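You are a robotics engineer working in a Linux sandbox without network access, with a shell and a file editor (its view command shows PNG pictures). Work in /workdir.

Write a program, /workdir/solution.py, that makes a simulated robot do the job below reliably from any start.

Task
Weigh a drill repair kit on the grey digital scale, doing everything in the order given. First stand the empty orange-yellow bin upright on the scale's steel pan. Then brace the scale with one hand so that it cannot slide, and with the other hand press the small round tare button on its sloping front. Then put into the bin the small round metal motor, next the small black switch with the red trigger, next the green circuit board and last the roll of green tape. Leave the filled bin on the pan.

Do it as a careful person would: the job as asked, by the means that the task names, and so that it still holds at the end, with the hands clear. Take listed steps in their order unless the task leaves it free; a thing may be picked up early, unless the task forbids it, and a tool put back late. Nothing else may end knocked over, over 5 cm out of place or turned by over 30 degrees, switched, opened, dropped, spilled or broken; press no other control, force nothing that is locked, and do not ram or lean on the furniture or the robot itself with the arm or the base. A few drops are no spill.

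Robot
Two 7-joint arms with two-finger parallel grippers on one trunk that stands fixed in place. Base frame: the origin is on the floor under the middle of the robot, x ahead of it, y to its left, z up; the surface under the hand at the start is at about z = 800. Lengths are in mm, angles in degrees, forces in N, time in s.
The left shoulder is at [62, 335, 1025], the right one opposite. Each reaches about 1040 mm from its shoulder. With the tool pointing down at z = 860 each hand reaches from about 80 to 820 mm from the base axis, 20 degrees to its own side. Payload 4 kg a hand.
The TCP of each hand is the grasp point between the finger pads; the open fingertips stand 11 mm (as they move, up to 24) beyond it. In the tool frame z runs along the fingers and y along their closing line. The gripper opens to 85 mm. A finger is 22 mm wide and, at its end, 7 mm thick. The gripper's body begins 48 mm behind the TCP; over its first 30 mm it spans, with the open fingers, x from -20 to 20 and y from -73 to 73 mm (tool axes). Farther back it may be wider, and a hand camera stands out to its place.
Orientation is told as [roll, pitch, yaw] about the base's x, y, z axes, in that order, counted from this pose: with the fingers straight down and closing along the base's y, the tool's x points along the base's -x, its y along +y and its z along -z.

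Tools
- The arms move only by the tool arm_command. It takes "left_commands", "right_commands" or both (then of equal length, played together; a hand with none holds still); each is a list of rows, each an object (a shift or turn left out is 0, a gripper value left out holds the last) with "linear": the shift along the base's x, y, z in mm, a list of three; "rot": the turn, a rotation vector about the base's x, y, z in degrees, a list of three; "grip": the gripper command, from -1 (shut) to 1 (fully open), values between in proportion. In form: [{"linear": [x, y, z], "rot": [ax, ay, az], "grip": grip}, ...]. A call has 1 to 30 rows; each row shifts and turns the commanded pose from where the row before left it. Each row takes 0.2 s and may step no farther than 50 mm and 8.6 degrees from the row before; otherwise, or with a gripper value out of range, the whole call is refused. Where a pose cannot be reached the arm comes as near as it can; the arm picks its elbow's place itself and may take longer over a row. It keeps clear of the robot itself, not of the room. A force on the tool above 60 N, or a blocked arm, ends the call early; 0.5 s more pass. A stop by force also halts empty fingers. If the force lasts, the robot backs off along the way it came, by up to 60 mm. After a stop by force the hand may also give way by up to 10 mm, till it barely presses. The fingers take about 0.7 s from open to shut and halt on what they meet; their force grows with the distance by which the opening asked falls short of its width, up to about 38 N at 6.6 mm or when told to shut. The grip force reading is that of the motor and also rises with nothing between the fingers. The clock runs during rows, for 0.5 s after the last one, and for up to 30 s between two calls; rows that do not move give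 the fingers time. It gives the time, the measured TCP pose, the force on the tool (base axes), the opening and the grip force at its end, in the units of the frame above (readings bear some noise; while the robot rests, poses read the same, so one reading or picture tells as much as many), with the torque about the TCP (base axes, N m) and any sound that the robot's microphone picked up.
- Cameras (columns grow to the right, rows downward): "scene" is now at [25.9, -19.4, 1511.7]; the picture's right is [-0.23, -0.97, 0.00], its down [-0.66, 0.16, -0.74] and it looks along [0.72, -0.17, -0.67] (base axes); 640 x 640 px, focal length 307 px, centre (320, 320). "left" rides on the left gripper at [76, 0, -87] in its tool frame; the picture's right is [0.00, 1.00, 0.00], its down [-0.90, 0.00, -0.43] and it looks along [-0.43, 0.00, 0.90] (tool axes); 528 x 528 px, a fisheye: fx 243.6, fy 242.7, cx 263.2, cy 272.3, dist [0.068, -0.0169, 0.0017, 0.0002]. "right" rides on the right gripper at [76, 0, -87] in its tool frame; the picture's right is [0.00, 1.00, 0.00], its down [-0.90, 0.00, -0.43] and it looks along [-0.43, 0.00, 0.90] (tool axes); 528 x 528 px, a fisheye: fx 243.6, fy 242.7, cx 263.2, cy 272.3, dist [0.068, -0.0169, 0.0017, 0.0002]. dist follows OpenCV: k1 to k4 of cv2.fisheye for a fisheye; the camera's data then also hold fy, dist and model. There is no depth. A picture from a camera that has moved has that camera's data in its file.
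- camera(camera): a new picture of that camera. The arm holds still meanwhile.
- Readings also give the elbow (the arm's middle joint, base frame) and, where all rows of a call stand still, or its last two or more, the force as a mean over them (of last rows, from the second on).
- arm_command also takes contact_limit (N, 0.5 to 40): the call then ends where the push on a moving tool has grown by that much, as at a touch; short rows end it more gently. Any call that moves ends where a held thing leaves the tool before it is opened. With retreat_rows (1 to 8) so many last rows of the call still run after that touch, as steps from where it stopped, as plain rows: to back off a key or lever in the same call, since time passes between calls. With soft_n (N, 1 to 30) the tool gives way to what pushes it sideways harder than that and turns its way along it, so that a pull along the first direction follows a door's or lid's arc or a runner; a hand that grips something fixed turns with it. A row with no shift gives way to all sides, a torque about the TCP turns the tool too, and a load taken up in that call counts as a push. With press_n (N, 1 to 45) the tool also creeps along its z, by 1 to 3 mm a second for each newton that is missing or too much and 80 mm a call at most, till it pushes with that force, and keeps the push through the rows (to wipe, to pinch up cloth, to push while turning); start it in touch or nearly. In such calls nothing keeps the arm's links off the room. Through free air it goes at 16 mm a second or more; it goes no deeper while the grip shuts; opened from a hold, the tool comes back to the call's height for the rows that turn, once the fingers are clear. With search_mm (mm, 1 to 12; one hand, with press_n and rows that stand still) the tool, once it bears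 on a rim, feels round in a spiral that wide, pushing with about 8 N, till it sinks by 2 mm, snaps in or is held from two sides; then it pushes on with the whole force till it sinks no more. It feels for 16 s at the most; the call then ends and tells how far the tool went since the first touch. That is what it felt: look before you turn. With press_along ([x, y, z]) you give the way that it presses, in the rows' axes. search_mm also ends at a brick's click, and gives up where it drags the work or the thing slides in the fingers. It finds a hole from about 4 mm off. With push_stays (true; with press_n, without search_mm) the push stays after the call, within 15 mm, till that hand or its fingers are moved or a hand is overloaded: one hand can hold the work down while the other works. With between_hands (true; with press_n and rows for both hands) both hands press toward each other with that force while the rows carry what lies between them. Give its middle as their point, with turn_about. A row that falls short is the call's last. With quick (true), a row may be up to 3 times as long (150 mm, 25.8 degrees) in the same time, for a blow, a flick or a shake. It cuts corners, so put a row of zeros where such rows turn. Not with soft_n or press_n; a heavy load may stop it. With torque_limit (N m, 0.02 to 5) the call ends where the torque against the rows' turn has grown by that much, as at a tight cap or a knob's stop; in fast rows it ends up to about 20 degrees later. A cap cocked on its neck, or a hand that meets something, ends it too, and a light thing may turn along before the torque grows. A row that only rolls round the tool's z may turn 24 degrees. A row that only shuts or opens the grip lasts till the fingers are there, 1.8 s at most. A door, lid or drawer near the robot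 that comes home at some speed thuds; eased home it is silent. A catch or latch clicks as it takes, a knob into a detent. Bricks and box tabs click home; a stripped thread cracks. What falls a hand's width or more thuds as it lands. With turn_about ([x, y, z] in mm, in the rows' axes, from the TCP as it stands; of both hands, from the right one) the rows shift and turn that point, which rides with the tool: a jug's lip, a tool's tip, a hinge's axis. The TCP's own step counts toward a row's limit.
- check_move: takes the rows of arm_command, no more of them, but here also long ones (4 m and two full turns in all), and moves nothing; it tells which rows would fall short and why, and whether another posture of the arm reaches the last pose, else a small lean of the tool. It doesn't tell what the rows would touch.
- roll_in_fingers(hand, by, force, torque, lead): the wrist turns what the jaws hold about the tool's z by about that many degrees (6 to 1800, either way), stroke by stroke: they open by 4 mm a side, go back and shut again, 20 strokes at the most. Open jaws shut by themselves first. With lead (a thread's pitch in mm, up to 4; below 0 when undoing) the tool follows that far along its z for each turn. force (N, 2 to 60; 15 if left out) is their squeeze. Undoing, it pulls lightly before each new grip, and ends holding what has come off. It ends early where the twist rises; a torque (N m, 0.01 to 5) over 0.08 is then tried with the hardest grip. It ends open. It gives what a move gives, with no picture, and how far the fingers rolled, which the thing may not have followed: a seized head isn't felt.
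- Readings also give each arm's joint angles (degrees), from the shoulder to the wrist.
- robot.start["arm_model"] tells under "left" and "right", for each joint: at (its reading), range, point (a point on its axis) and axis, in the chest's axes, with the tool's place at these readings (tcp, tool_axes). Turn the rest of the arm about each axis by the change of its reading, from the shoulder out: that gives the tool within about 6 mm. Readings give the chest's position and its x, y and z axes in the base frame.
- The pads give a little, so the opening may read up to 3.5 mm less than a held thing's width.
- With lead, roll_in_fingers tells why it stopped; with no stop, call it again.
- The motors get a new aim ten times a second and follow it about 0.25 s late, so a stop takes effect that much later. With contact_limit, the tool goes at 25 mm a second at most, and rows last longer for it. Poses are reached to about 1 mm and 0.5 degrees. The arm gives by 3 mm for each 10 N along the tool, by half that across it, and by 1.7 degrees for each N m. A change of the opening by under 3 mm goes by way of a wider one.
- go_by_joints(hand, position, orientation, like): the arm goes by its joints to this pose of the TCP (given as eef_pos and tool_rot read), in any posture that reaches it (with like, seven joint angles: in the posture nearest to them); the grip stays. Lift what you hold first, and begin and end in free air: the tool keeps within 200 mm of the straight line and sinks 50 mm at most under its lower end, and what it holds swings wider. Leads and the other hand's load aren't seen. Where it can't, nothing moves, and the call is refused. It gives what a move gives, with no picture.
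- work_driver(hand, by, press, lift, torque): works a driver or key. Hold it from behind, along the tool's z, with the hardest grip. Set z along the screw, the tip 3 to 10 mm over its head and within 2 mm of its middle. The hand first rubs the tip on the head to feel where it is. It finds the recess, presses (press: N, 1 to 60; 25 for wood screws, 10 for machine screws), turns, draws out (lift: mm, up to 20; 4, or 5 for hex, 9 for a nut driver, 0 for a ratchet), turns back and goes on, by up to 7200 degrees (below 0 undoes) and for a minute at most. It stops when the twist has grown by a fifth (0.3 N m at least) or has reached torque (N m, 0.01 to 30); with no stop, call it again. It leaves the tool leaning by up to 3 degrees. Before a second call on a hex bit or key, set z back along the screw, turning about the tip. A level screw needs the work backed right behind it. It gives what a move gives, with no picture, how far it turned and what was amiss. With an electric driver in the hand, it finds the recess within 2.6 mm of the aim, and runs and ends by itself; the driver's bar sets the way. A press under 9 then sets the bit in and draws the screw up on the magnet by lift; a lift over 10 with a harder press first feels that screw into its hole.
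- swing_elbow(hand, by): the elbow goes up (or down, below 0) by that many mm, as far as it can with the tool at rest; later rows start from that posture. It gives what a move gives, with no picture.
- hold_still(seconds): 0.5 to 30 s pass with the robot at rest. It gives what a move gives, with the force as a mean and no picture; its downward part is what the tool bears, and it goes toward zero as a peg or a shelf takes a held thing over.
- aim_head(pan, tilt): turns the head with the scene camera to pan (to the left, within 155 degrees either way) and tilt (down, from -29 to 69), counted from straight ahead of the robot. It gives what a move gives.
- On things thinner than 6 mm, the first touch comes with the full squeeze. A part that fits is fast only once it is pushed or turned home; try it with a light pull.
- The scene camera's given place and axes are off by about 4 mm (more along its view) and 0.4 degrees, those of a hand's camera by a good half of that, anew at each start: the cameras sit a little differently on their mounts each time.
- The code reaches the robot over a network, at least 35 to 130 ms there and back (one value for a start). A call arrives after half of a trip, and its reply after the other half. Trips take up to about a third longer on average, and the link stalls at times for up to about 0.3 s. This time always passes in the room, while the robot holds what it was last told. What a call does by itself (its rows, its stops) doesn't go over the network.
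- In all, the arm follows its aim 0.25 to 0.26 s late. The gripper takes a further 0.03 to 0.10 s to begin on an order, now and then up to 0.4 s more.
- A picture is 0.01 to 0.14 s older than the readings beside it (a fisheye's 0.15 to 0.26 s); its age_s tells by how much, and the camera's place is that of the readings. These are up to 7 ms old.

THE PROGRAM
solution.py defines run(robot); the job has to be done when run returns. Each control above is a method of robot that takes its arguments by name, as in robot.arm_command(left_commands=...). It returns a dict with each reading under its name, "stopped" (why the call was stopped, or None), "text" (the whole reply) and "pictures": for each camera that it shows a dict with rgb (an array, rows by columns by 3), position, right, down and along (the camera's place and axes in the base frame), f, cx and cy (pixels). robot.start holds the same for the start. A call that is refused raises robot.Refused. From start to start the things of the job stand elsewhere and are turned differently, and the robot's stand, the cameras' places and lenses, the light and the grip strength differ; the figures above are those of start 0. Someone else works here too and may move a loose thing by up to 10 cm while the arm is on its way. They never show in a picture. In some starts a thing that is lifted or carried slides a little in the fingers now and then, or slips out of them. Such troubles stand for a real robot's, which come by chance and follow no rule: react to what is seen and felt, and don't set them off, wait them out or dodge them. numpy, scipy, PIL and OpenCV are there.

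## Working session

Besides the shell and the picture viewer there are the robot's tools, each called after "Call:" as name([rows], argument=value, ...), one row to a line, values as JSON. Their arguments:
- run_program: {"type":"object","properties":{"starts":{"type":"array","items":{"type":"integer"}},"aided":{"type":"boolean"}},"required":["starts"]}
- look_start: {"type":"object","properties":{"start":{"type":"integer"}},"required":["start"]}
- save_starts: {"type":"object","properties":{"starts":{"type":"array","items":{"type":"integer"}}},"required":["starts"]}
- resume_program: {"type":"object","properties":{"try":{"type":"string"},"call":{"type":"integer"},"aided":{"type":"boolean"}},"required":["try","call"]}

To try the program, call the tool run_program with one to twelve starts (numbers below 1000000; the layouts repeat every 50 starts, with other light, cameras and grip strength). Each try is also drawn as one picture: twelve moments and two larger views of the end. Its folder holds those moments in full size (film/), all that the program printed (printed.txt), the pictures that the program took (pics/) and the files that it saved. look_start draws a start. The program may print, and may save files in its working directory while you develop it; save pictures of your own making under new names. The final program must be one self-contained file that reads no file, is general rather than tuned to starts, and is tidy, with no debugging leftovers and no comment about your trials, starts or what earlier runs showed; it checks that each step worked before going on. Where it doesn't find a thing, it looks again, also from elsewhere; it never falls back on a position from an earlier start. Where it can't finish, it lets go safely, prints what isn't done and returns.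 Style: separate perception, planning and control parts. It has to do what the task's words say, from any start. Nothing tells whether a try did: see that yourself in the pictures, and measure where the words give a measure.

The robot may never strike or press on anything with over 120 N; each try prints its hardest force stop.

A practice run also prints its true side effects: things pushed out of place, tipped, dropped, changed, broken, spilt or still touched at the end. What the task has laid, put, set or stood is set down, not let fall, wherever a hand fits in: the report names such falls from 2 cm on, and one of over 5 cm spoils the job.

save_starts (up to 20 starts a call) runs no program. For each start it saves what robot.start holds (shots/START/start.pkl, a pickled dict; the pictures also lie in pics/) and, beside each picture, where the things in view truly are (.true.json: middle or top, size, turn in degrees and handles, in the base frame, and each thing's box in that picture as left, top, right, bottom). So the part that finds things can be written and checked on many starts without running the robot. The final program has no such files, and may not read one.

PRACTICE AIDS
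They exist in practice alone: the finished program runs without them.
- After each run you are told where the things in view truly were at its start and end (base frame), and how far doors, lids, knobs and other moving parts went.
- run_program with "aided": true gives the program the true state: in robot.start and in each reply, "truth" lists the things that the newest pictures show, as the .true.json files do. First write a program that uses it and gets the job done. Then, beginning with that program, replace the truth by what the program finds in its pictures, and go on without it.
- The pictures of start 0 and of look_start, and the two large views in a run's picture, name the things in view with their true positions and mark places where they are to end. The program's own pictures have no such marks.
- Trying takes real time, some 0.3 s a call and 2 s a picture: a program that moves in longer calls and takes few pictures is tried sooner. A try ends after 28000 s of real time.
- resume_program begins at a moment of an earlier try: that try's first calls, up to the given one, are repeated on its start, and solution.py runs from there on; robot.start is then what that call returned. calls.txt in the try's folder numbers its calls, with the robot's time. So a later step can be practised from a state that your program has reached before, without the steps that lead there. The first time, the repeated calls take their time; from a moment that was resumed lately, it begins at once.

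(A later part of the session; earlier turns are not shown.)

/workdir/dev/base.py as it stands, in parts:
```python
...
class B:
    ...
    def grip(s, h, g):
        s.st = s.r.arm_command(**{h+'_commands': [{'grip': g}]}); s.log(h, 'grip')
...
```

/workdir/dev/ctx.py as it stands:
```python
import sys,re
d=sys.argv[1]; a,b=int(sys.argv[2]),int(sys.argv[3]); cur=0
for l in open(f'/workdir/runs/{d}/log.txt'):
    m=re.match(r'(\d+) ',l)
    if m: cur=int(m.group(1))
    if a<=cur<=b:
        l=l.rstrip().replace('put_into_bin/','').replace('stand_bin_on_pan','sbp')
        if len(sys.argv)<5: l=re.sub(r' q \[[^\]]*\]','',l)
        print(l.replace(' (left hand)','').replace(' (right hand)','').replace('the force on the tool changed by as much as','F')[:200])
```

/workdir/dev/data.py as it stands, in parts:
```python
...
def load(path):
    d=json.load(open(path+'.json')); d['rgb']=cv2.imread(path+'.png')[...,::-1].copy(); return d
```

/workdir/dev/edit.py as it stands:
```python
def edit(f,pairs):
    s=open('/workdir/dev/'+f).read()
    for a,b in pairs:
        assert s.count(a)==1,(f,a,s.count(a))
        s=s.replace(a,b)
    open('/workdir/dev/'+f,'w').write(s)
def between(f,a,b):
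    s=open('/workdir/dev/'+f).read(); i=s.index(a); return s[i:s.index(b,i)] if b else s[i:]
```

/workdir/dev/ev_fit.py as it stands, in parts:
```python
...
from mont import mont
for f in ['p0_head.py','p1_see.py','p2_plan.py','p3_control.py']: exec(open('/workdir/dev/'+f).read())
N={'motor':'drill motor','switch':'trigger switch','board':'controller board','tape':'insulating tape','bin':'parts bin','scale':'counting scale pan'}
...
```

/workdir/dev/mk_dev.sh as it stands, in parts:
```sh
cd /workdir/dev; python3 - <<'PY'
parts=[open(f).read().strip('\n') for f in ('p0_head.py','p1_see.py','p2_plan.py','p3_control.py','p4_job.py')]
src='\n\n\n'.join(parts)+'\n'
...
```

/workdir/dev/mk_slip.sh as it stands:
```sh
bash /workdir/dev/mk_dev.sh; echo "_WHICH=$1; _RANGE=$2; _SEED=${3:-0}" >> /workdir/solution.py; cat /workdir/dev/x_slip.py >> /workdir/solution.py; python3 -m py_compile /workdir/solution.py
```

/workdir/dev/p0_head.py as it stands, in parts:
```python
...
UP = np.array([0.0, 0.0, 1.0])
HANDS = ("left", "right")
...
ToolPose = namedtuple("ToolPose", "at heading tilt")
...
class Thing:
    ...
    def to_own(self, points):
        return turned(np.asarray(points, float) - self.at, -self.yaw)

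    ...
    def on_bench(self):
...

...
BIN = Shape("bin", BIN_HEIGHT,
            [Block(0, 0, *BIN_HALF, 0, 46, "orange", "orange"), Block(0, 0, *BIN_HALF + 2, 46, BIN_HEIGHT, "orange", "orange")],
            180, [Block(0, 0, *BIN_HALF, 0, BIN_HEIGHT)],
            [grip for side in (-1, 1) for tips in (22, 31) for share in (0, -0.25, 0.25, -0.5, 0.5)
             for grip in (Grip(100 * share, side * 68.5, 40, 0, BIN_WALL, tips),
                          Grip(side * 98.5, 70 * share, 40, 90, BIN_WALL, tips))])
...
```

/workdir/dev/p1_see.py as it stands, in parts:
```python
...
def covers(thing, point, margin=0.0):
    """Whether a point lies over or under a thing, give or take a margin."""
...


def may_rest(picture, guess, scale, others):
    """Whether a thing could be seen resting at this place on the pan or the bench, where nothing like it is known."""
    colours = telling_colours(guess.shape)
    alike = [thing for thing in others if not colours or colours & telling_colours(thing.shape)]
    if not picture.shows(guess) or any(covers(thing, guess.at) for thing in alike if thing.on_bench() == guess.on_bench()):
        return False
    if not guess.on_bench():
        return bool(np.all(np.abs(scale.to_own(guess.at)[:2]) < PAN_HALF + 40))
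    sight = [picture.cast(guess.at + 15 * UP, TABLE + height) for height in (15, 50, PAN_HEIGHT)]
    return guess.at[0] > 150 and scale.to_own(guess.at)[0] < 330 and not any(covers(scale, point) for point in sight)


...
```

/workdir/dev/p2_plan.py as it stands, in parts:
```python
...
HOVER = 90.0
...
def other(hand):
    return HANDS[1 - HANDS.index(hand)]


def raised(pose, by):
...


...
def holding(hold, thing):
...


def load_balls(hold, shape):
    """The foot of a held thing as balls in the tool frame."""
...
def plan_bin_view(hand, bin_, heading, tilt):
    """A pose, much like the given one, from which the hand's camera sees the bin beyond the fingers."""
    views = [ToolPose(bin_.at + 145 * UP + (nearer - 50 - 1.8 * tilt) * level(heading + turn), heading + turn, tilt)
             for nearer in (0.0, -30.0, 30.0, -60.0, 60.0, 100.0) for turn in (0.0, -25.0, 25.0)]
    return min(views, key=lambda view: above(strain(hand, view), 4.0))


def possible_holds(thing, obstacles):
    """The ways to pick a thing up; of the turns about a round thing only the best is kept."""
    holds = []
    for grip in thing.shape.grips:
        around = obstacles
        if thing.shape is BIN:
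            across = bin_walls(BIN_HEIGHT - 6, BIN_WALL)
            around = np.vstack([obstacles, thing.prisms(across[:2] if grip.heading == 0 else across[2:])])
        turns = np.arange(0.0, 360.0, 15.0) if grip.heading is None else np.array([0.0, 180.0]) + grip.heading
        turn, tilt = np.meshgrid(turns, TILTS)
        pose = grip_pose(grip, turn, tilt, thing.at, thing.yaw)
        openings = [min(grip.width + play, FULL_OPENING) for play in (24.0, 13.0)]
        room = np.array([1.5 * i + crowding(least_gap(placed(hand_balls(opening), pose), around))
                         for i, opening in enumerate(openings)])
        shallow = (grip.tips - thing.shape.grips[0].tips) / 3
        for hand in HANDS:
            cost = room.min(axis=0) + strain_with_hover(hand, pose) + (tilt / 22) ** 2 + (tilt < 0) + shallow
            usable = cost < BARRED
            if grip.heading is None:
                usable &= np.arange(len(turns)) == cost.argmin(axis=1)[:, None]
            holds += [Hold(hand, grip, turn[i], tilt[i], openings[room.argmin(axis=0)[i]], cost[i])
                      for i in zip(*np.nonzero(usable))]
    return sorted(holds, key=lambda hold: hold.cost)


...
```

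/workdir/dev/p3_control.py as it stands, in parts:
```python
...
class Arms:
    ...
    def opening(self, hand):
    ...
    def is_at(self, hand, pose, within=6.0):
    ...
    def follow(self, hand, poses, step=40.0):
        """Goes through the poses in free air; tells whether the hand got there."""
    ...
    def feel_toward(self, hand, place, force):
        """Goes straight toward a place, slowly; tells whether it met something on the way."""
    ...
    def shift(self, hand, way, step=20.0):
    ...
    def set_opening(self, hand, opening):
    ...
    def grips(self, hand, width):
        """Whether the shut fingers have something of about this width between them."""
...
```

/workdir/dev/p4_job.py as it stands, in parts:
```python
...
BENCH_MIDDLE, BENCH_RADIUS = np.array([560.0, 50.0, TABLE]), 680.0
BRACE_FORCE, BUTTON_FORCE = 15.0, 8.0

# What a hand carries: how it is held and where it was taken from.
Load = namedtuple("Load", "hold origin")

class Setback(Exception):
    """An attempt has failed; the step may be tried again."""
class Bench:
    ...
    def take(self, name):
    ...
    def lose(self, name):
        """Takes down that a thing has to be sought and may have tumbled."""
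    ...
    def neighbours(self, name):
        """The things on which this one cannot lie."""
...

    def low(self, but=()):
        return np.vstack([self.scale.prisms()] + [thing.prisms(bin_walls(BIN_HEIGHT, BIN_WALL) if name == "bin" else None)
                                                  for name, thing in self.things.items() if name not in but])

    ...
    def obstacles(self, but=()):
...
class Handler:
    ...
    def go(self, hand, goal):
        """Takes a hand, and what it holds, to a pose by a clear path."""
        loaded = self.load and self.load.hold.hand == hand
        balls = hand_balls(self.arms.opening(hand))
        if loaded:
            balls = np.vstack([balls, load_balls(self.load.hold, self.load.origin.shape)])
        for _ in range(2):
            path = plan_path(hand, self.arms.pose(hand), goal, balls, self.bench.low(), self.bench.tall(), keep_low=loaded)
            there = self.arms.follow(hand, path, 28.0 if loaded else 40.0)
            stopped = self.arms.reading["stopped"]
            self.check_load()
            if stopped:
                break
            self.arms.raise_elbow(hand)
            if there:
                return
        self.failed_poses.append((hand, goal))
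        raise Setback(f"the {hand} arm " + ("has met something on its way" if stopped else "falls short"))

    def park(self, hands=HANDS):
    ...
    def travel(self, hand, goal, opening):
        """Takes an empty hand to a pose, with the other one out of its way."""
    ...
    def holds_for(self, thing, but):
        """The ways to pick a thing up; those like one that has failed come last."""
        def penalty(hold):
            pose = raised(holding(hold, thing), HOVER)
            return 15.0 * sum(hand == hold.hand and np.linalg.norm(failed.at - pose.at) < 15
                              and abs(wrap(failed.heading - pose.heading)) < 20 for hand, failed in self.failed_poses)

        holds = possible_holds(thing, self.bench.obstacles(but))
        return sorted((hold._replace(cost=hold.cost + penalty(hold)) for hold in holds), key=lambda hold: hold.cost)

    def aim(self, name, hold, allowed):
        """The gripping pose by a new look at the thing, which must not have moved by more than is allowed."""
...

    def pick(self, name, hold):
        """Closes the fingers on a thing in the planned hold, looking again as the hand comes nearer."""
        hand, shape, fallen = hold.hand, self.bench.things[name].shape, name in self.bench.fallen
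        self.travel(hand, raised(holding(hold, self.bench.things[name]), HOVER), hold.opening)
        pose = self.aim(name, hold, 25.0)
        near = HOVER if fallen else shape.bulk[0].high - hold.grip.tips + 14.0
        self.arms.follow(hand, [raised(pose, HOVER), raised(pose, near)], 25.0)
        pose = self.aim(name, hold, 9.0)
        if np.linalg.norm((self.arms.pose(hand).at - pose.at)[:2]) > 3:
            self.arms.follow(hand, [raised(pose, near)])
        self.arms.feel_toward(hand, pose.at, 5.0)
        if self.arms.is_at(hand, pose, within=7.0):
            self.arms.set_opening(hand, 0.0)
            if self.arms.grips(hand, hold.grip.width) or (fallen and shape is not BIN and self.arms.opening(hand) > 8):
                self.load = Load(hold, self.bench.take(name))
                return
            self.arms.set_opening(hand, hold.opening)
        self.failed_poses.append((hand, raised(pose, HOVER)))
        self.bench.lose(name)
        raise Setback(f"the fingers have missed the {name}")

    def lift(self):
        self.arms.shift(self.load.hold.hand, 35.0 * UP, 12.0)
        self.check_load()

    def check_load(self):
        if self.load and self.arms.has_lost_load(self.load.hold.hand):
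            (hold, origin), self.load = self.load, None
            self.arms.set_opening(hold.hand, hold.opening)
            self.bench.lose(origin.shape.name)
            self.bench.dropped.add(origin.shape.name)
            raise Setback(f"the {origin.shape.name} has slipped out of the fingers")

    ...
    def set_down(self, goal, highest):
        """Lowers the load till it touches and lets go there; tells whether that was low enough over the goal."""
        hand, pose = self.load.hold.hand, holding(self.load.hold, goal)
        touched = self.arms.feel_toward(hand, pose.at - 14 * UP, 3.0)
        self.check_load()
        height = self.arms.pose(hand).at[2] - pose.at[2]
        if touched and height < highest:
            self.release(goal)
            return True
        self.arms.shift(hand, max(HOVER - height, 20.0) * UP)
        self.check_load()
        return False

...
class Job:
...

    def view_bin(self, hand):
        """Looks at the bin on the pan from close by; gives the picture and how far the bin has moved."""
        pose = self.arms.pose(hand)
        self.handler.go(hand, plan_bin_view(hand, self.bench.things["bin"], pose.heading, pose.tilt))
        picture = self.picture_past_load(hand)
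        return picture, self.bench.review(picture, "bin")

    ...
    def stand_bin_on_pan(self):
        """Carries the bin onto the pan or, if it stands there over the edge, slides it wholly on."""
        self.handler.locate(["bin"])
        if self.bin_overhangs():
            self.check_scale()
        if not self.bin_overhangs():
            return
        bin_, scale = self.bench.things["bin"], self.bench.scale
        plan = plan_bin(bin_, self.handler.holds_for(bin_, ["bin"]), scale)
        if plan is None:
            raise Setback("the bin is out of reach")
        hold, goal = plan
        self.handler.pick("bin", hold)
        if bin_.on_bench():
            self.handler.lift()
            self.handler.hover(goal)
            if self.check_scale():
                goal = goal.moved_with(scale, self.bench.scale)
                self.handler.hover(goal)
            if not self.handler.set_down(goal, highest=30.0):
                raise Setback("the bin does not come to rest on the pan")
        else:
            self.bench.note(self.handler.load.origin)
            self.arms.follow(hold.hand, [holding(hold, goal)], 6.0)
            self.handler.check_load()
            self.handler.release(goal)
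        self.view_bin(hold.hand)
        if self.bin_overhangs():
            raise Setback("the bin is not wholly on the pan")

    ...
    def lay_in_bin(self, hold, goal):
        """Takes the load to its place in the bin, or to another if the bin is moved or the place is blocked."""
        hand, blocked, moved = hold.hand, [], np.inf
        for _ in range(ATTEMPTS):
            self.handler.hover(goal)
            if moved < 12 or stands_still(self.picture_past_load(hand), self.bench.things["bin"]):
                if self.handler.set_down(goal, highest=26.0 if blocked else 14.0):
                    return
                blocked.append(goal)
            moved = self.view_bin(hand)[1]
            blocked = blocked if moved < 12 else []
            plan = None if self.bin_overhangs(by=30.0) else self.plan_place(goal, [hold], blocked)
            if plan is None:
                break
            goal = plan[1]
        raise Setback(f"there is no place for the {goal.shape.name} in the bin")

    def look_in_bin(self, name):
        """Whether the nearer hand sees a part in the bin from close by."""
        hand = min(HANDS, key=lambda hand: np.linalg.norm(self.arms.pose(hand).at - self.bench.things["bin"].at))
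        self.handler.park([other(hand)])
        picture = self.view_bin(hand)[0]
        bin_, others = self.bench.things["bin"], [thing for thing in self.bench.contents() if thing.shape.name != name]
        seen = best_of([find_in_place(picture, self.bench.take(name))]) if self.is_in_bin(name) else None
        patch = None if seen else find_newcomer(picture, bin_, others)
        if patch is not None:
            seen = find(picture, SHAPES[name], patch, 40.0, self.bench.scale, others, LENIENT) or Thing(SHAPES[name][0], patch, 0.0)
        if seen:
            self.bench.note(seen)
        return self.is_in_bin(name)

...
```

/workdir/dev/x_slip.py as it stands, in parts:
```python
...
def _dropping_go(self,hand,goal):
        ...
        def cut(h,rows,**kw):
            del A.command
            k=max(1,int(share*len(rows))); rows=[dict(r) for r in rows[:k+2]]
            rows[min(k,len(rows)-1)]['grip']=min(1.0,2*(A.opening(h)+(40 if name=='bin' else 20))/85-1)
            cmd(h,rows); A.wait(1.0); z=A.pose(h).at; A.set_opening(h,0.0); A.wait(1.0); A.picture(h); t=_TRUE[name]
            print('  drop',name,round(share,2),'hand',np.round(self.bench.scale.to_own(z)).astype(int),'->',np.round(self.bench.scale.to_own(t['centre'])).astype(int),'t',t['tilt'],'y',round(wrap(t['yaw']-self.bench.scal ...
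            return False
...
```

```bash
cd /workdir; python3 dev/ctx.py 014_start66 60 84 | cut -c1-170 | sed 's/_dropping_go\///'; echo; python3 dev/ctx.py 014_start78 56 92 | cut -c1-170| sed 's/_dropping_go\///'
```

```text
60 sbp/hover/go/check_load/set_opening L t 118.9 [704.9, 36.2, 980.8] [0, 20, 144] F [0.0, 0.3, -0.5] op 26.7
SETBACK the bin has slipped out of the fingers
61 clear_hands/shift L t 120.7 [705.3, 36.7, 1071.4] [0, 20, 144] F [-0.5, 0.3, 1.0] op 26.7
62 sbp/locate/views PIC left
63 sbp/locate/views/park/go/follow L t 125.9 [330.4, 371.3, 1199.6] [0, 15, 165] F [-0.5, 0.8, -0.2] op 26.7
64 sbp/locate/views PIC scene
      note bin 0 [478. -18. 800.] -86 s0.63 err [-6.9  6. ] -2 t7
65 sbp/check_scale PIC scene
66 sbp/pick/travel/go/follow L t 131.7 [451.7, 77.7, 937.4] [0, 20, -176] F [0.5, -0.1, -0.5] op 26.7
67 sbp/pick/aim PIC left
      note bin 0 [491. -27. 800.] -86 s0.67 err [ 5.5 -3.1] -2 t7
68 sbp/pick/follow L t 133.4 [463.2, 68.7, 939.7] [0, 20, -176] F [0.7, -0.5, -0.3] op 26.7
69 sbp/pick/aim PIC left
      note bin 0 [489. -26. 800.] -85 s0.69 err [ 4.4 -1.9] -1 t7
70 sbp/pick/follow L t 134.9 [459.0, 71.3, 939.6] [0, 20, -175] F [0.0, -0.4, -0.3] op 26.7
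71 sbp/pick/feel_toward L t 140.7 [461.7, 71.0, 847.8] [0, 20, -175] F [-0.5, -0.6, -0.1] op 26.7
72 sbp/pick/set_opening L t 141.9 [461.7, 71.0, 847.3] [0, 20, -175] F [-0.3, 0.2, -0.5] op 3.1
73 sbp/lift/shift L t 143.1 [463.2, 72.2, 883.5] [0, 20, -175] F [0.3, -0.2, -1.0] op 2.7
74 sbp/hover/go/follow L t 147.7 [763.9, 160.7, 1043.1] [0, 20, 175] F [0.8, 0.5, -1.4] op 2.7
75 sbp/check_scale PIC scene  bin:[768, 62, 1039] y-95.0 t3
76 sbp/_setdown/set_down/spy/feel_toward L t 155.5 [766.1, 164.9, 942.1] [0, 20, 175] F [-0.4, 0.2, -0.7] op 2.7
      SET bin False [  0.5   1.9 -11.7]
77 sbp/_setdown/set_down/shift L t 157.3 [766.0, 164.3, 1042.2] [0, 20, 175] F [-0.5, 0.0, -1.6] op 2.7
SETBACK the bin does not come to rest on the pan
78 clear_hands/hover/go/follow L t 160.9 [461.8, 70.7, 939.5] [0, 20, -176] F [0.2, 0.3, -2.0] op 2.7
79 clear_hands/_setdown/set_down/spy/feel_toward L t 167.2 [461.5, 70.7, 846.7] [0, 20, -176] F [-1.1, 0.8, 0.6] op 2.7 stopped in row 29: F was asked; the
      SET bin True [ 0.8  0.2 -2.1]
80 clear_hands/_setdown/set_down/release/set_opening L t 168.5 [461.5, 70.7, 846.8] [0, 20, -176] F [-0.6, 0.4, -0.3] op 26.8
81 clear_hands/_setdown/set_down/release/shift L t 170.1 [461.9, 70.9, 937.0] [0, 20, -176] F [0.7, -0.1, 0.6] op 26.8
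      note bin 0 [489. -26. 800.] -85 s0.69 err [-278.6  -87.9] 10 t3
82 clear_hands/shift L t 171.7 [462.2, 72.3, 1024.9] [0, 20, -176] F [-0.7, 0.2, -0.5] op 26.8
83 sbp/check_scale PIC scene  bin:[483, -35, 836] y-85.0 t6
84 sbp/pick/travel/go/follow L t 174.6 [460.9, 68.9, 941.4] [0, 20, -175] F [-0.3, 0.7, 0.4] op 26.8

56 sbp/hover/go/check_load/set_opening L t 106.5 [610.0, -78.1, 981.4] [0, 27, 172] F [-0.8, -0.1, 0.3] op 26.8
SETBACK the bin has slipped out of the fingers
57 clear_hands/shift L t 108.1 [609.3, -77.6, 1069.7] [0, 27, 172] F [0.0, -0.2, -1.3] op 26.8
58 sbp/locate/views PIC left
      note bin 0 [ 544. -168.  800.] -91 s0.62 err [4.1 3.4] -180 t8
59 sbp/check_scale PIC scene
60 sbp/pick/travel/park/go/follow L t 114.9 [328.5, 368.3, 1199.9] [0, 15, 165] F [0.1, 0.4, 0.4] op 26.8
61 sbp/pick/travel/go/follow R t 117.8 [537.9, -264.7, 938.4] [0, 20, 180] F [1.5, 0.6, -0.6] op 26.7
62 sbp/pick/aim PIC right
      note bin 0 [ 543. -170.  800.] -91 s0.58 err [3.  1.1] 180 t8
63 sbp/pick/follow R t 119.9 [537.5, -268.0, 938.8] [0, 20, 179] F [0.1, 0.5, 0.3] op 26.7
64 sbp/pick/aim PIC right
      note bin 0 [ 542. -169.  800.] -91 s0.60 err [1.9 2.3] -180 t8
65 sbp/pick/feel_toward R t 126.2 [538.4, -267.6, 848.0] [0, 20, 179] F [-0.3, -0.9, 0.3] op 26.7
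66 sbp/pick/set_opening R t 127.4 [538.8, -267.7, 848.3] [0, 20, 179] F [-0.2, 0.2, 0.4] op 2.8
67 sbp/lift/shift R t 129.4 [539.3, -267.7, 883.8] [0, 20, 179] F [-0.1, -1.1, 2.2] op 2.0
68 sbp/hover/go/follow R t 130.9 [563.9, -258.0, 937.6] [0, 20, 179] F [0.7, -0.4, -0.4] op 0.0 stopped in row 5: the held thing left the tool; the commanded
69 sbp/hover/go/check_load/set_opening R t 132.7 [564.2, -258.5, 936.9] [0, 20, 179] F [0.2, 0.3, 1.0] op 26.8
SETBACK the bin has slipped out of the fingers
70 clear_hands/shift R t 134.2 [563.1, -258.9, 1026.6] [0, 20, 179] F [1.1, -0.5, 0.1] op 26.8
71 sbp/locate/views PIC right  bin:[538, -165, 835] y88.0 t8
      note bin 0 [ 541. -162.  800.] 88 s0.60 err [3.3 2.5] -0 t8
72 sbp/check_scale PIC scene
73 sbp/pick/travel/go/follow R t 137.9 [533.9, -260.1, 939.2] [0, 20, 178] F [0.1, 0.0, 0.2] op 26.8
74 sbp/pick/aim PIC right
      note bin 0 [ 540. -162.  800.] 87 s0.57 err [2.2 2.5] -1 t8
75 sbp/pick/follow R t 140.0 [533.0, -261.5, 939.6] [0, 20, 177] F [0.1, 0.0, -0.3] op 26.8
76 sbp/pick/aim PIC right
      note bin 0 [ 540. -164.  800.] 88 s0.58 err [2.2 1.4] -0 t8
77 sbp/pick/feel_toward R t 146.8 [532.7, -260.6, 847.8] [0, 20, 177] F [-0.5, 0.9, -0.9] op 26.8
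78 sbp/pick/set_opening R t 148.0 [532.6, -260.7, 847.8] [0, 20, 177] F [-0.7, -0.6, 0.1] op 2.7
79 sbp/lift/shift R t 149.2 [532.5, -262.4, 882.9] [0, 20, 177] F [-0.5, -0.3, -1.4] op 3.2
80 sbp/hover/go/follow R t 152.7 [786.6, -164.5, 1042.9] [0, 20, 179] F [-0.3, 0.6, -1.9] op 3.1
81 sbp/check_scale PIC scene  bin:[757, -65, 985] y89.0 t32
82 sbp/_setdown/set_down/spy/feel_toward R t 155.6 [785.6, -165.5, 1019.6] [0, 20, 178] F [-0.5, 0.2, 0.6] op 3.1 stopped in row 10: F was asked; the
      SET bin True [-0.3  0.8 65.8]
83 sbp/_setdown/set_down/shift R t 156.8 [785.4, -165.3, 1045.2] [0, 20, 179] F [-0.3, 0.2, -1.9] op 3.1
SETBACK the bin does not come to rest on the pan
84 clear_hands/hover/go/follow R t 160.1 [534.3, -263.3, 938.6] [0, 20, 178] F [0.4, -0.1, -1.6] op 3.1
85 clear_hands/_setdown/set_down/spy/feel_toward R t 161.6 [534.3, -262.1, 931.0] [0, 20, 178] F [-0.1, -0.7, -0.9] op 3.1 stopped in row 4: F was asked; the
      SET bin True [ 1.4 -0.2 82.2]
86 clear_hands/_setdown/set_down/release/set_opening R t 162.6 [534.1, -262.4, 930.4] [0, 20, 178] F [-1.0, -1.0, -0.9] op 26.8
87 clear_hands/_setdown/set_down/release/shift R t 164.2 [534.1, -263.6, 1019.8] [0, 20, 178] F [-0.3, 1.1, 0.2] op 26.8
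      note bin 0 [ 540. -164.  800.] 88 s0.58 err [-216.8  -98.6] -1 t32
88 clear_hands/shift R t 165.8 [535.4, -263.1, 1110.4] [0, 20, 178] F [-0.4, -0.6, -0.7] op 26.8
89 sbp/check_scale PIC scene  bin:[531, -163, 836] y89.0 t9
90 sbp/pick/travel/go/follow R t 169.4 [530.0, -262.1, 938.7] [0, 20, 178] F [-0.3, -0.2, 0.1] op 26.8
91 sbp/pick/aim PIC right
      note bin 0 [ 533. -161.  800.] 90 s0.55 err [2.4 1.6] 1 t9
92 sbp/pick/follow R t 171.5 [531.9, -259.4, 938.7] [0, 20, 180] F [-0.3, 0.5, 0.4] op 26.8
```

```bash
cd /workdir; python3 dev/ctx.py 014_start99 21 50 | cut -c1-170 | sed 's/_dropping_go\///'; echo; python3 dev/ctx.py 014_start83 70 92 | cut -c1-170| sed 's/_dropping_go\///'
```

```text
21 sbp/hover/go/follow/cut PIC left  bin:[422, 39, 863] y0.0 t24 board:[396, -91, 809] y-20.0 t0 tape:[302, 84, 809] y164.0 t0
>>>   drop bin 0.59 hand [-152  -26  180] -> [-231 -112   63] t 24 y 0
22 sbp/hover/go/check_load/set_opening L t 52.9 [500.7, 125.4, 980.2] [0, 20, -162] F [0.2, 0.7, 0.3] op 26.9
SETBACK the bin has slipped out of the fingers
23 clear_hands/shift L t 54.5 [500.3, 125.2, 1070.6] [0, 20, -162] F [0.6, -0.9, -0.3] op 26.9
24 sbp/locate/views PIC left
25 sbp/locate/views/park/go/follow L t 57.4 [329.7, 369.5, 1200.0] [0, 15, 165] F [-0.4, 0.0, -0.4] op 26.9
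26 sbp/locate/views/park/go_by_joints L t 60.9 [329.7, 369.9, 1200.0] [0, 15, 165] F [-0.3, -0.6, -0.3] op 26.9
27 sbp/locate/views PIC scene
      note bin 0 [429.  27. 800.] -1 s0.54 err [  7.1 -12.5] -1 t24
28 sbp/check_scale PIC scene
29 sbp/pick/travel/go/follow L t 67.0 [431.3, 94.9, 935.7] [0, 0, 179] F [-0.1, 0.3, -0.9] op 26.9
30 sbp/pick/aim PIC left
      note bin 0 [422.  54. 800.] 0 s0.47 err [ 0.3 14.7] 0 t24
31 sbp/pick/aim/wait R t 69.0 [330.0, -369.8, 1199.8] [0, 15, -165] F [-0.2, -0.6, 0.0] op 85.1
32 sbp/pick/aim PIC left
      note bin 0 [421.  56. 800.] -1 s0.46 err [-0.8 17. ] -1 t24
SETBACK the bin is not where it was seen
33 clear_hands/shift L t 71.1 [430.8, 95.6, 1026.4] [0, 0, 179] F [0.3, -0.1, 0.4] op 26.9
34 sbp/check_scale PIC scene
35 sbp/pick/travel/go/follow L t 74.1 [421.5, 124.7, 935.9] [0, 0, 180] F [0.2, -0.1, -0.7] op 26.9
36 sbp/pick/aim PIC left
      note bin 0 [425.  37. 800.] -1 s0.53 err [ 2.6 -2.3] -1 t24
37 sbp/pick/follow L t 75.6 [425.6, 104.4, 937.8] [0, 0, 179] F [0.8, 0.1, 0.5] op 26.9
38 sbp/pick/aim PIC left
      note bin 0 [422.  46. 800.] 2 s0.53 err [0.3 6.8] 2 t24
39 sbp/pick/aim/wait R t 77.6 [330.0, -369.8, 1199.8] [0, 15, -165] F [-0.8, 0.5, -0.2] op 85.1
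40 sbp/pick/aim PIC left
      note bin 0 [422.  47. 800.] 1 s0.52 err [0.3 7.9] 1 t24
SETBACK the bin is not where it was seen
41 clear_hands/shift L t 79.8 [426.7, 105.0, 1028.0] [0, 0, 179] F [0.3, 0.5, -0.3] op 26.9
42 sbp/check_scale PIC scene
43 sbp/pick/travel/go/follow L t 82.7 [419.2, 114.8, 935.6] [0, 0, -179] F [0.3, 0.4, -0.1] op 26.9
44 sbp/pick/aim PIC left
      note bin 0 [425.  40. 800.] 0 s0.59 err [2.6 1.1] 0 t24
45 sbp/pick/follow L t 84.1 [425.0, 109.0, 937.2] [0, 0, 180] F [-0.1, -0.2, 0.0] op 26.9
46 sbp/pick/aim PIC left
      note bin 0 [422.  45. 800.] 1 s0.58 err [0.3 5.7] 1 t24
47 sbp/pick/follow L t 85.4 [421.3, 113.0, 936.8] [0, 0, -179] F [0.0, -0.5, -0.2] op 26.9
48 sbp/pick/feel_toward L t 90.4 [421.5, 113.0, 867.6] [0, 0, -179] F [0.0, 0.3, 1.1] op 26.9 stopped in row 22: F was asked; the
SETBACK the fingers have missed the bin
49 clear_hands/shift L t 91.9 [421.6, 112.9, 958.1] [0, 0, -179] F [0.9, 0.0, -0.5] op 26.9
50 sbp/locate/views PIC left

70 sbp/_setdown/set_down/shift L t 146.2 [902.3, 151.9, 1042.4] [1, 41, 175] F [0.1, 0.0, -1.2] op 3.3
SETBACK the bin does not come to rest on the pan
71 clear_hands/hover/go/follow L t 150.5 [557.5, -45.5, 938.0] [0, 41, -164] F [0.0, -0.4, -1.4] op 3.3
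72 clear_hands/_setdown/set_down/spy/feel_toward L t 153.6 [558.2, -46.3, 902.4] [0, 41, -164] F [0.5, -0.6, -1.0] op 2.7 stopped in row 13: F was asked; the
      SET bin True [ 0.3 -0.2 54.7]
73 clear_hands/_setdown/set_down/release/set_opening L t 154.8 [558.9, -45.4, 902.4] [0, 41, -164] F [0.1, 0.8, -0.5] op 26.7
74 clear_hands/_setdown/set_down/release/shift L t 157.2 [558.7, -45.6, 991.5] [0, 41, -164] F [-0.2, 0.3, 0.2] op 26.7
      note bin 0 [ 608. -134.  800.] -74 s0.59 err [-266.8 -190.2] 21 t25
75 clear_hands/shift L t 158.9 [558.2, -45.0, 1082.3] [0, 41, -164] F [0.3, 0.8, -0.6] op 26.7
76 sbp/check_scale PIC scene  bin:[583, -117, 840] y-90.0 t9 board:[557, -161, 809] y-172.0 t0
77 sbp/pick/travel/go/follow L t 163.3 [575.0, -42.3, 936.4] [0, 41, -164] F [-0.2, -0.1, 0.5] op 26.7
78 sbp/pick/aim PIC left
      note bin 0 [ 589. -144.  800.] -87 s0.55 err [  5.9 -27.4] 3 t9
79 sbp/pick/aim/wait R t 166.1 [330.1, -369.9, 1199.9] [0, 15, -165] F [0.1, 0.1, -0.9] op 85.3
80 sbp/pick/aim PIC left
      note bin 0 [ 589. -144.  800.] -87 s0.54 err [  5.9 -27.4] 3 t9
SETBACK the bin is not where it was seen
81 clear_hands/shift L t 168.9 [574.1, -42.5, 1027.3] [0, 41, -164] F [0.9, -0.2, 0.1] op 26.7
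82 sbp/check_scale PIC scene
83 sbp/pick/travel/go/follow L t 173.1 [578.9, -46.2, 937.6] [0, 41, -178] F [0.5, 0.7, -1.3] op 26.7
84 sbp/pick/aim PIC left
      note bin 0 [ 588. -141.  800.] -87 s0.52 err [  4.8 -24. ] 3 t9
85 sbp/pick/follow L t 175.2 [576.1, -42.5, 937.4] [0, 41, -178] F [1.1, 0.1, -0.7] op 26.7
86 sbp/pick/aim PIC left
      note bin 0 [ 561. -173.  800.] 1 s0.56 err [-22.4 -56.3] 91 t9
87 sbp/pick/aim/wait R t 178.0 [330.1, -369.9, 1199.9] [0, 15, -165] F [-0.1, -0.1, -0.1] op 85.3
88 sbp/pick/aim PIC left
      note bin 0 [ 561. -173.  800.] 0 s0.57 err [-22.4 -56.3] 90 t9
SETBACK the bin is not where it was seen
89 clear_hands/shift L t 181.2 [575.9, -42.0, 1028.0] [0, 41, -178] F [0.0, -0.2, 0.4] op 26.7
90 sbp/check_scale PIC scene
91 sbp/pick/travel/go/follow L t 187.9 [659.9, -183.6, 936.8] [0, 48, 90] F [1.2, 0.3, 0.7] op 26.7
92 sbp/pick/travel/go/raise_elbow L t 192.3 [659.3, -184.5, 936.4] [0, 48, 90] F [0.3, -1.2, -0.4] op 26.7
```

```bash
cd /workdir/dev; cat > t.py <<'E'
from edit import *
edit('p1_see.py',[
('''    return guess.at[0] > 150 and scale.to_own(guess.at)[0] < 330 and not any(covers(scale, point) for point in sight)
''','''    leaning = -70.0 if guess.shape is BIN else 0.0
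    return guess.at[0] > 150 and scale.to_own(guess.at)[0] < 330 and not any(covers(scale, point, leaning) for point in sight)
'''),
])
edit('p2_plan.py',[
('''    views = [ToolPose(bin_.at + 145 * UP + (nearer''','''    over = bin_.at + (215 if bin_.on_bench() else 145) * UP
    views = [ToolPose(over + (nearer'''),
('''def possible_holds(thing, obstacles):
    """The ways to pick a thing up; of the turns about a round thing only the best is kept."""''',
'''def possible_holds(thing, obstacles, plays=(24.0, 13.0)):
    """The ways to pick a thing up, with either play of the fingers; of the turns about a round thing only the best."""'''),
('for play in (24.0, 13.0)]','for play in plays]'),
])
edit('p4_job.py',[
('''# What a hand carries: how it is held and where it was taken from.
Load = namedtuple("Load", "hold origin")''','''# What a hand carries: how it is held, where it was taken from and how much lower than planned it may hang.
Load = namedtuple("Load", "hold origin sag")'''),
('''    def low(self, but=()):''','''    def may_lean(self, name):
        """Whether this is the bin, and it has fallen where it may rest partly on the scale or on a part."""
        thing = self.things[name]
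        return name == "bin" and name in self.dropped and thing.on_bench() and (
            covers(self.scale, thing.at, 130.0) or any(covers(thing, part.at, 45.0) for part in self.neighbours(name)))

    def low(self, but=()):'''),
('''load_balls(self.load.hold, self.load.origin.shape)])
        for _''','''load_balls(self.load.hold, self.load.origin.shape) + [0, 0, 0, self.load.sag]])
        for _'''),
('''        holds = possible_holds(thing, self.bench.obstacles(but))
''','''        obstacles, leaning = self.bench.obstacles(but), self.bench.may_lean(thing.shape.name)
        holds = possible_holds(thing, obstacles, (60.0, 45.0)) if leaning else possible_holds(thing, obstacles)
'''),
(between('p4_job.py','    def pick(self, name, hold):','    def lift(self):'),
'''    def close_in(self, name, hold):
        """The gripping pose, found by two more looks at a thing as the hand comes nearer."""
        hand, shape = hold.hand, self.bench.things[name].shape
        pose = self.aim(name, hold, 25.0)
        near = HOVER if name in self.bench.fallen else shape.bulk[0].high - hold.grip.tips + 14.0
        self.arms.follow(hand, [raised(pose, HOVER), raised(pose, near)], 25.0)
        pose = self.aim(name, hold, 9.0)
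        if np.linalg.norm((self.arms.pose(hand).at - pose.at)[:2]) > 3:
            self.arms.follow(hand, [raised(pose, near)])
        return pose

    def pick(self, name, hold):
        """Closes the fingers on a thing in the planned hold. What has fallen is taken as deep as the fingers get."""
        hand, pose = hold.hand, holding(hold, self.bench.things[name])
        fallen, sag = name in self.bench.fallen, 45.0 * self.bench.may_lean(name)
        self.travel(hand, raised(pose, HOVER + sag), hold.opening)
        pose = pose if sag else self.close_in(name, hold)
        if self.arms.feel_toward(hand, pose.at, 5.0) and fallen:
            self.arms.shift(hand, (10.0 if sag else 3.0) * UP)
        if fallen or self.arms.is_at(hand, pose, within=7.0):
            self.arms.set_opening(hand, 0.0)
            if self.arms.grips(hand, hold.grip.width) or (fallen and name != "bin" and self.arms.opening(hand) > 8):
                self.load = Load(hold, self.bench.take(name), sag)
                return
            self.arms.set_opening(hand, hold.opening)
        self.failed_poses.append((hand, raised(pose, HOVER)))
        self.bench.lose(name)
        raise Setback(f"the fingers have missed the {name}")

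'''),
('''            (hold, origin), self.load = self.load, None''','''            (hold, origin, _), self.load = self.load, None'''),
('''        touched = self.arms.feel_toward(hand, pose.at - 14 * UP, 3.0)
        self.check_load()
        height = self.arms.pose(hand).at[2] - pose.at[2]
        if touched and height < highest:''','''        deepest = pose.at - (20.0 + self.load.sag) * UP
        touched = self.arms.feel_toward(hand, deepest, 3.0)
        if touched and goal.shape is BIN and not self.arms.is_at(hand, pose):
            self.arms.feel_toward(hand, deepest, LEVELLING_FORCE)
        self.check_load()
        height = self.arms.pose(hand).at[2] - pose.at[2]
        if touched and height < highest + self.load.sag:'''),
('''BRACE_FORCE, BUTTON_FORCE = 15.0, 8.0
''','''BRACE_FORCE, BUTTON_FORCE = 15.0, 8.0
LEVELLING_FORCE = 12.0  # turns a bin that hangs askew in the fingers till it stands flat
'''),
('''    def view_bin(self, hand):
        """Looks at the bin on the pan from close by; gives the picture and how far the bin has moved."""
        pose = self.arms.pose(hand)
''','''    def view_bin(self):
        """Looks at the whole bin with the nearer hand; gives the picture and how far the bin has moved."""
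        hand = min(HANDS, key=lambda hand: np.linalg.norm(self.arms.pose(hand).at - self.bench.things["bin"].at))
        self.handler.park([other(hand)])
        pose = self.arms.pose(hand)
'''),
('''        self.view_bin(hold.hand)
''','''        self.view_bin()
'''),
('moved = self.view_bin(hand)[1]','moved = self.view_bin()[1]'),
('''        """Whether the nearer hand sees a part in the bin from close by."""
        hand = min(HANDS, key=lambda hand: np.linalg.norm(self.arms.pose(hand).at - self.bench.things["bin"].at))
        self.handler.park([other(hand)])
        picture = self.view_bin(hand)[0]
''','''        """Whether a part is seen in the bin from close by."""
        picture = self.view_bin()[0]
'''),
('''            return
        bin_, scale = self.bench.things["bin"], self.bench.scale
''','''            return
        if self.bench.may_lean("bin"):
            self.view_bin()
        bin_, scale = self.bench.things["bin"], self.bench.scale
'''),
])
edit('x_slip.py',[
("z=A.pose(h).at; A.set_opening(h,0.0)","z=A.pose(h).at; A.shift(h,45*UP) if name=='bin' else 0; A.set_opening(h,0.0)"),
])
E
python3 t.py; bash mk_slip.sh "['bin','bin','stop']" "(0.4,0.7)" 2
```

```text
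built
```

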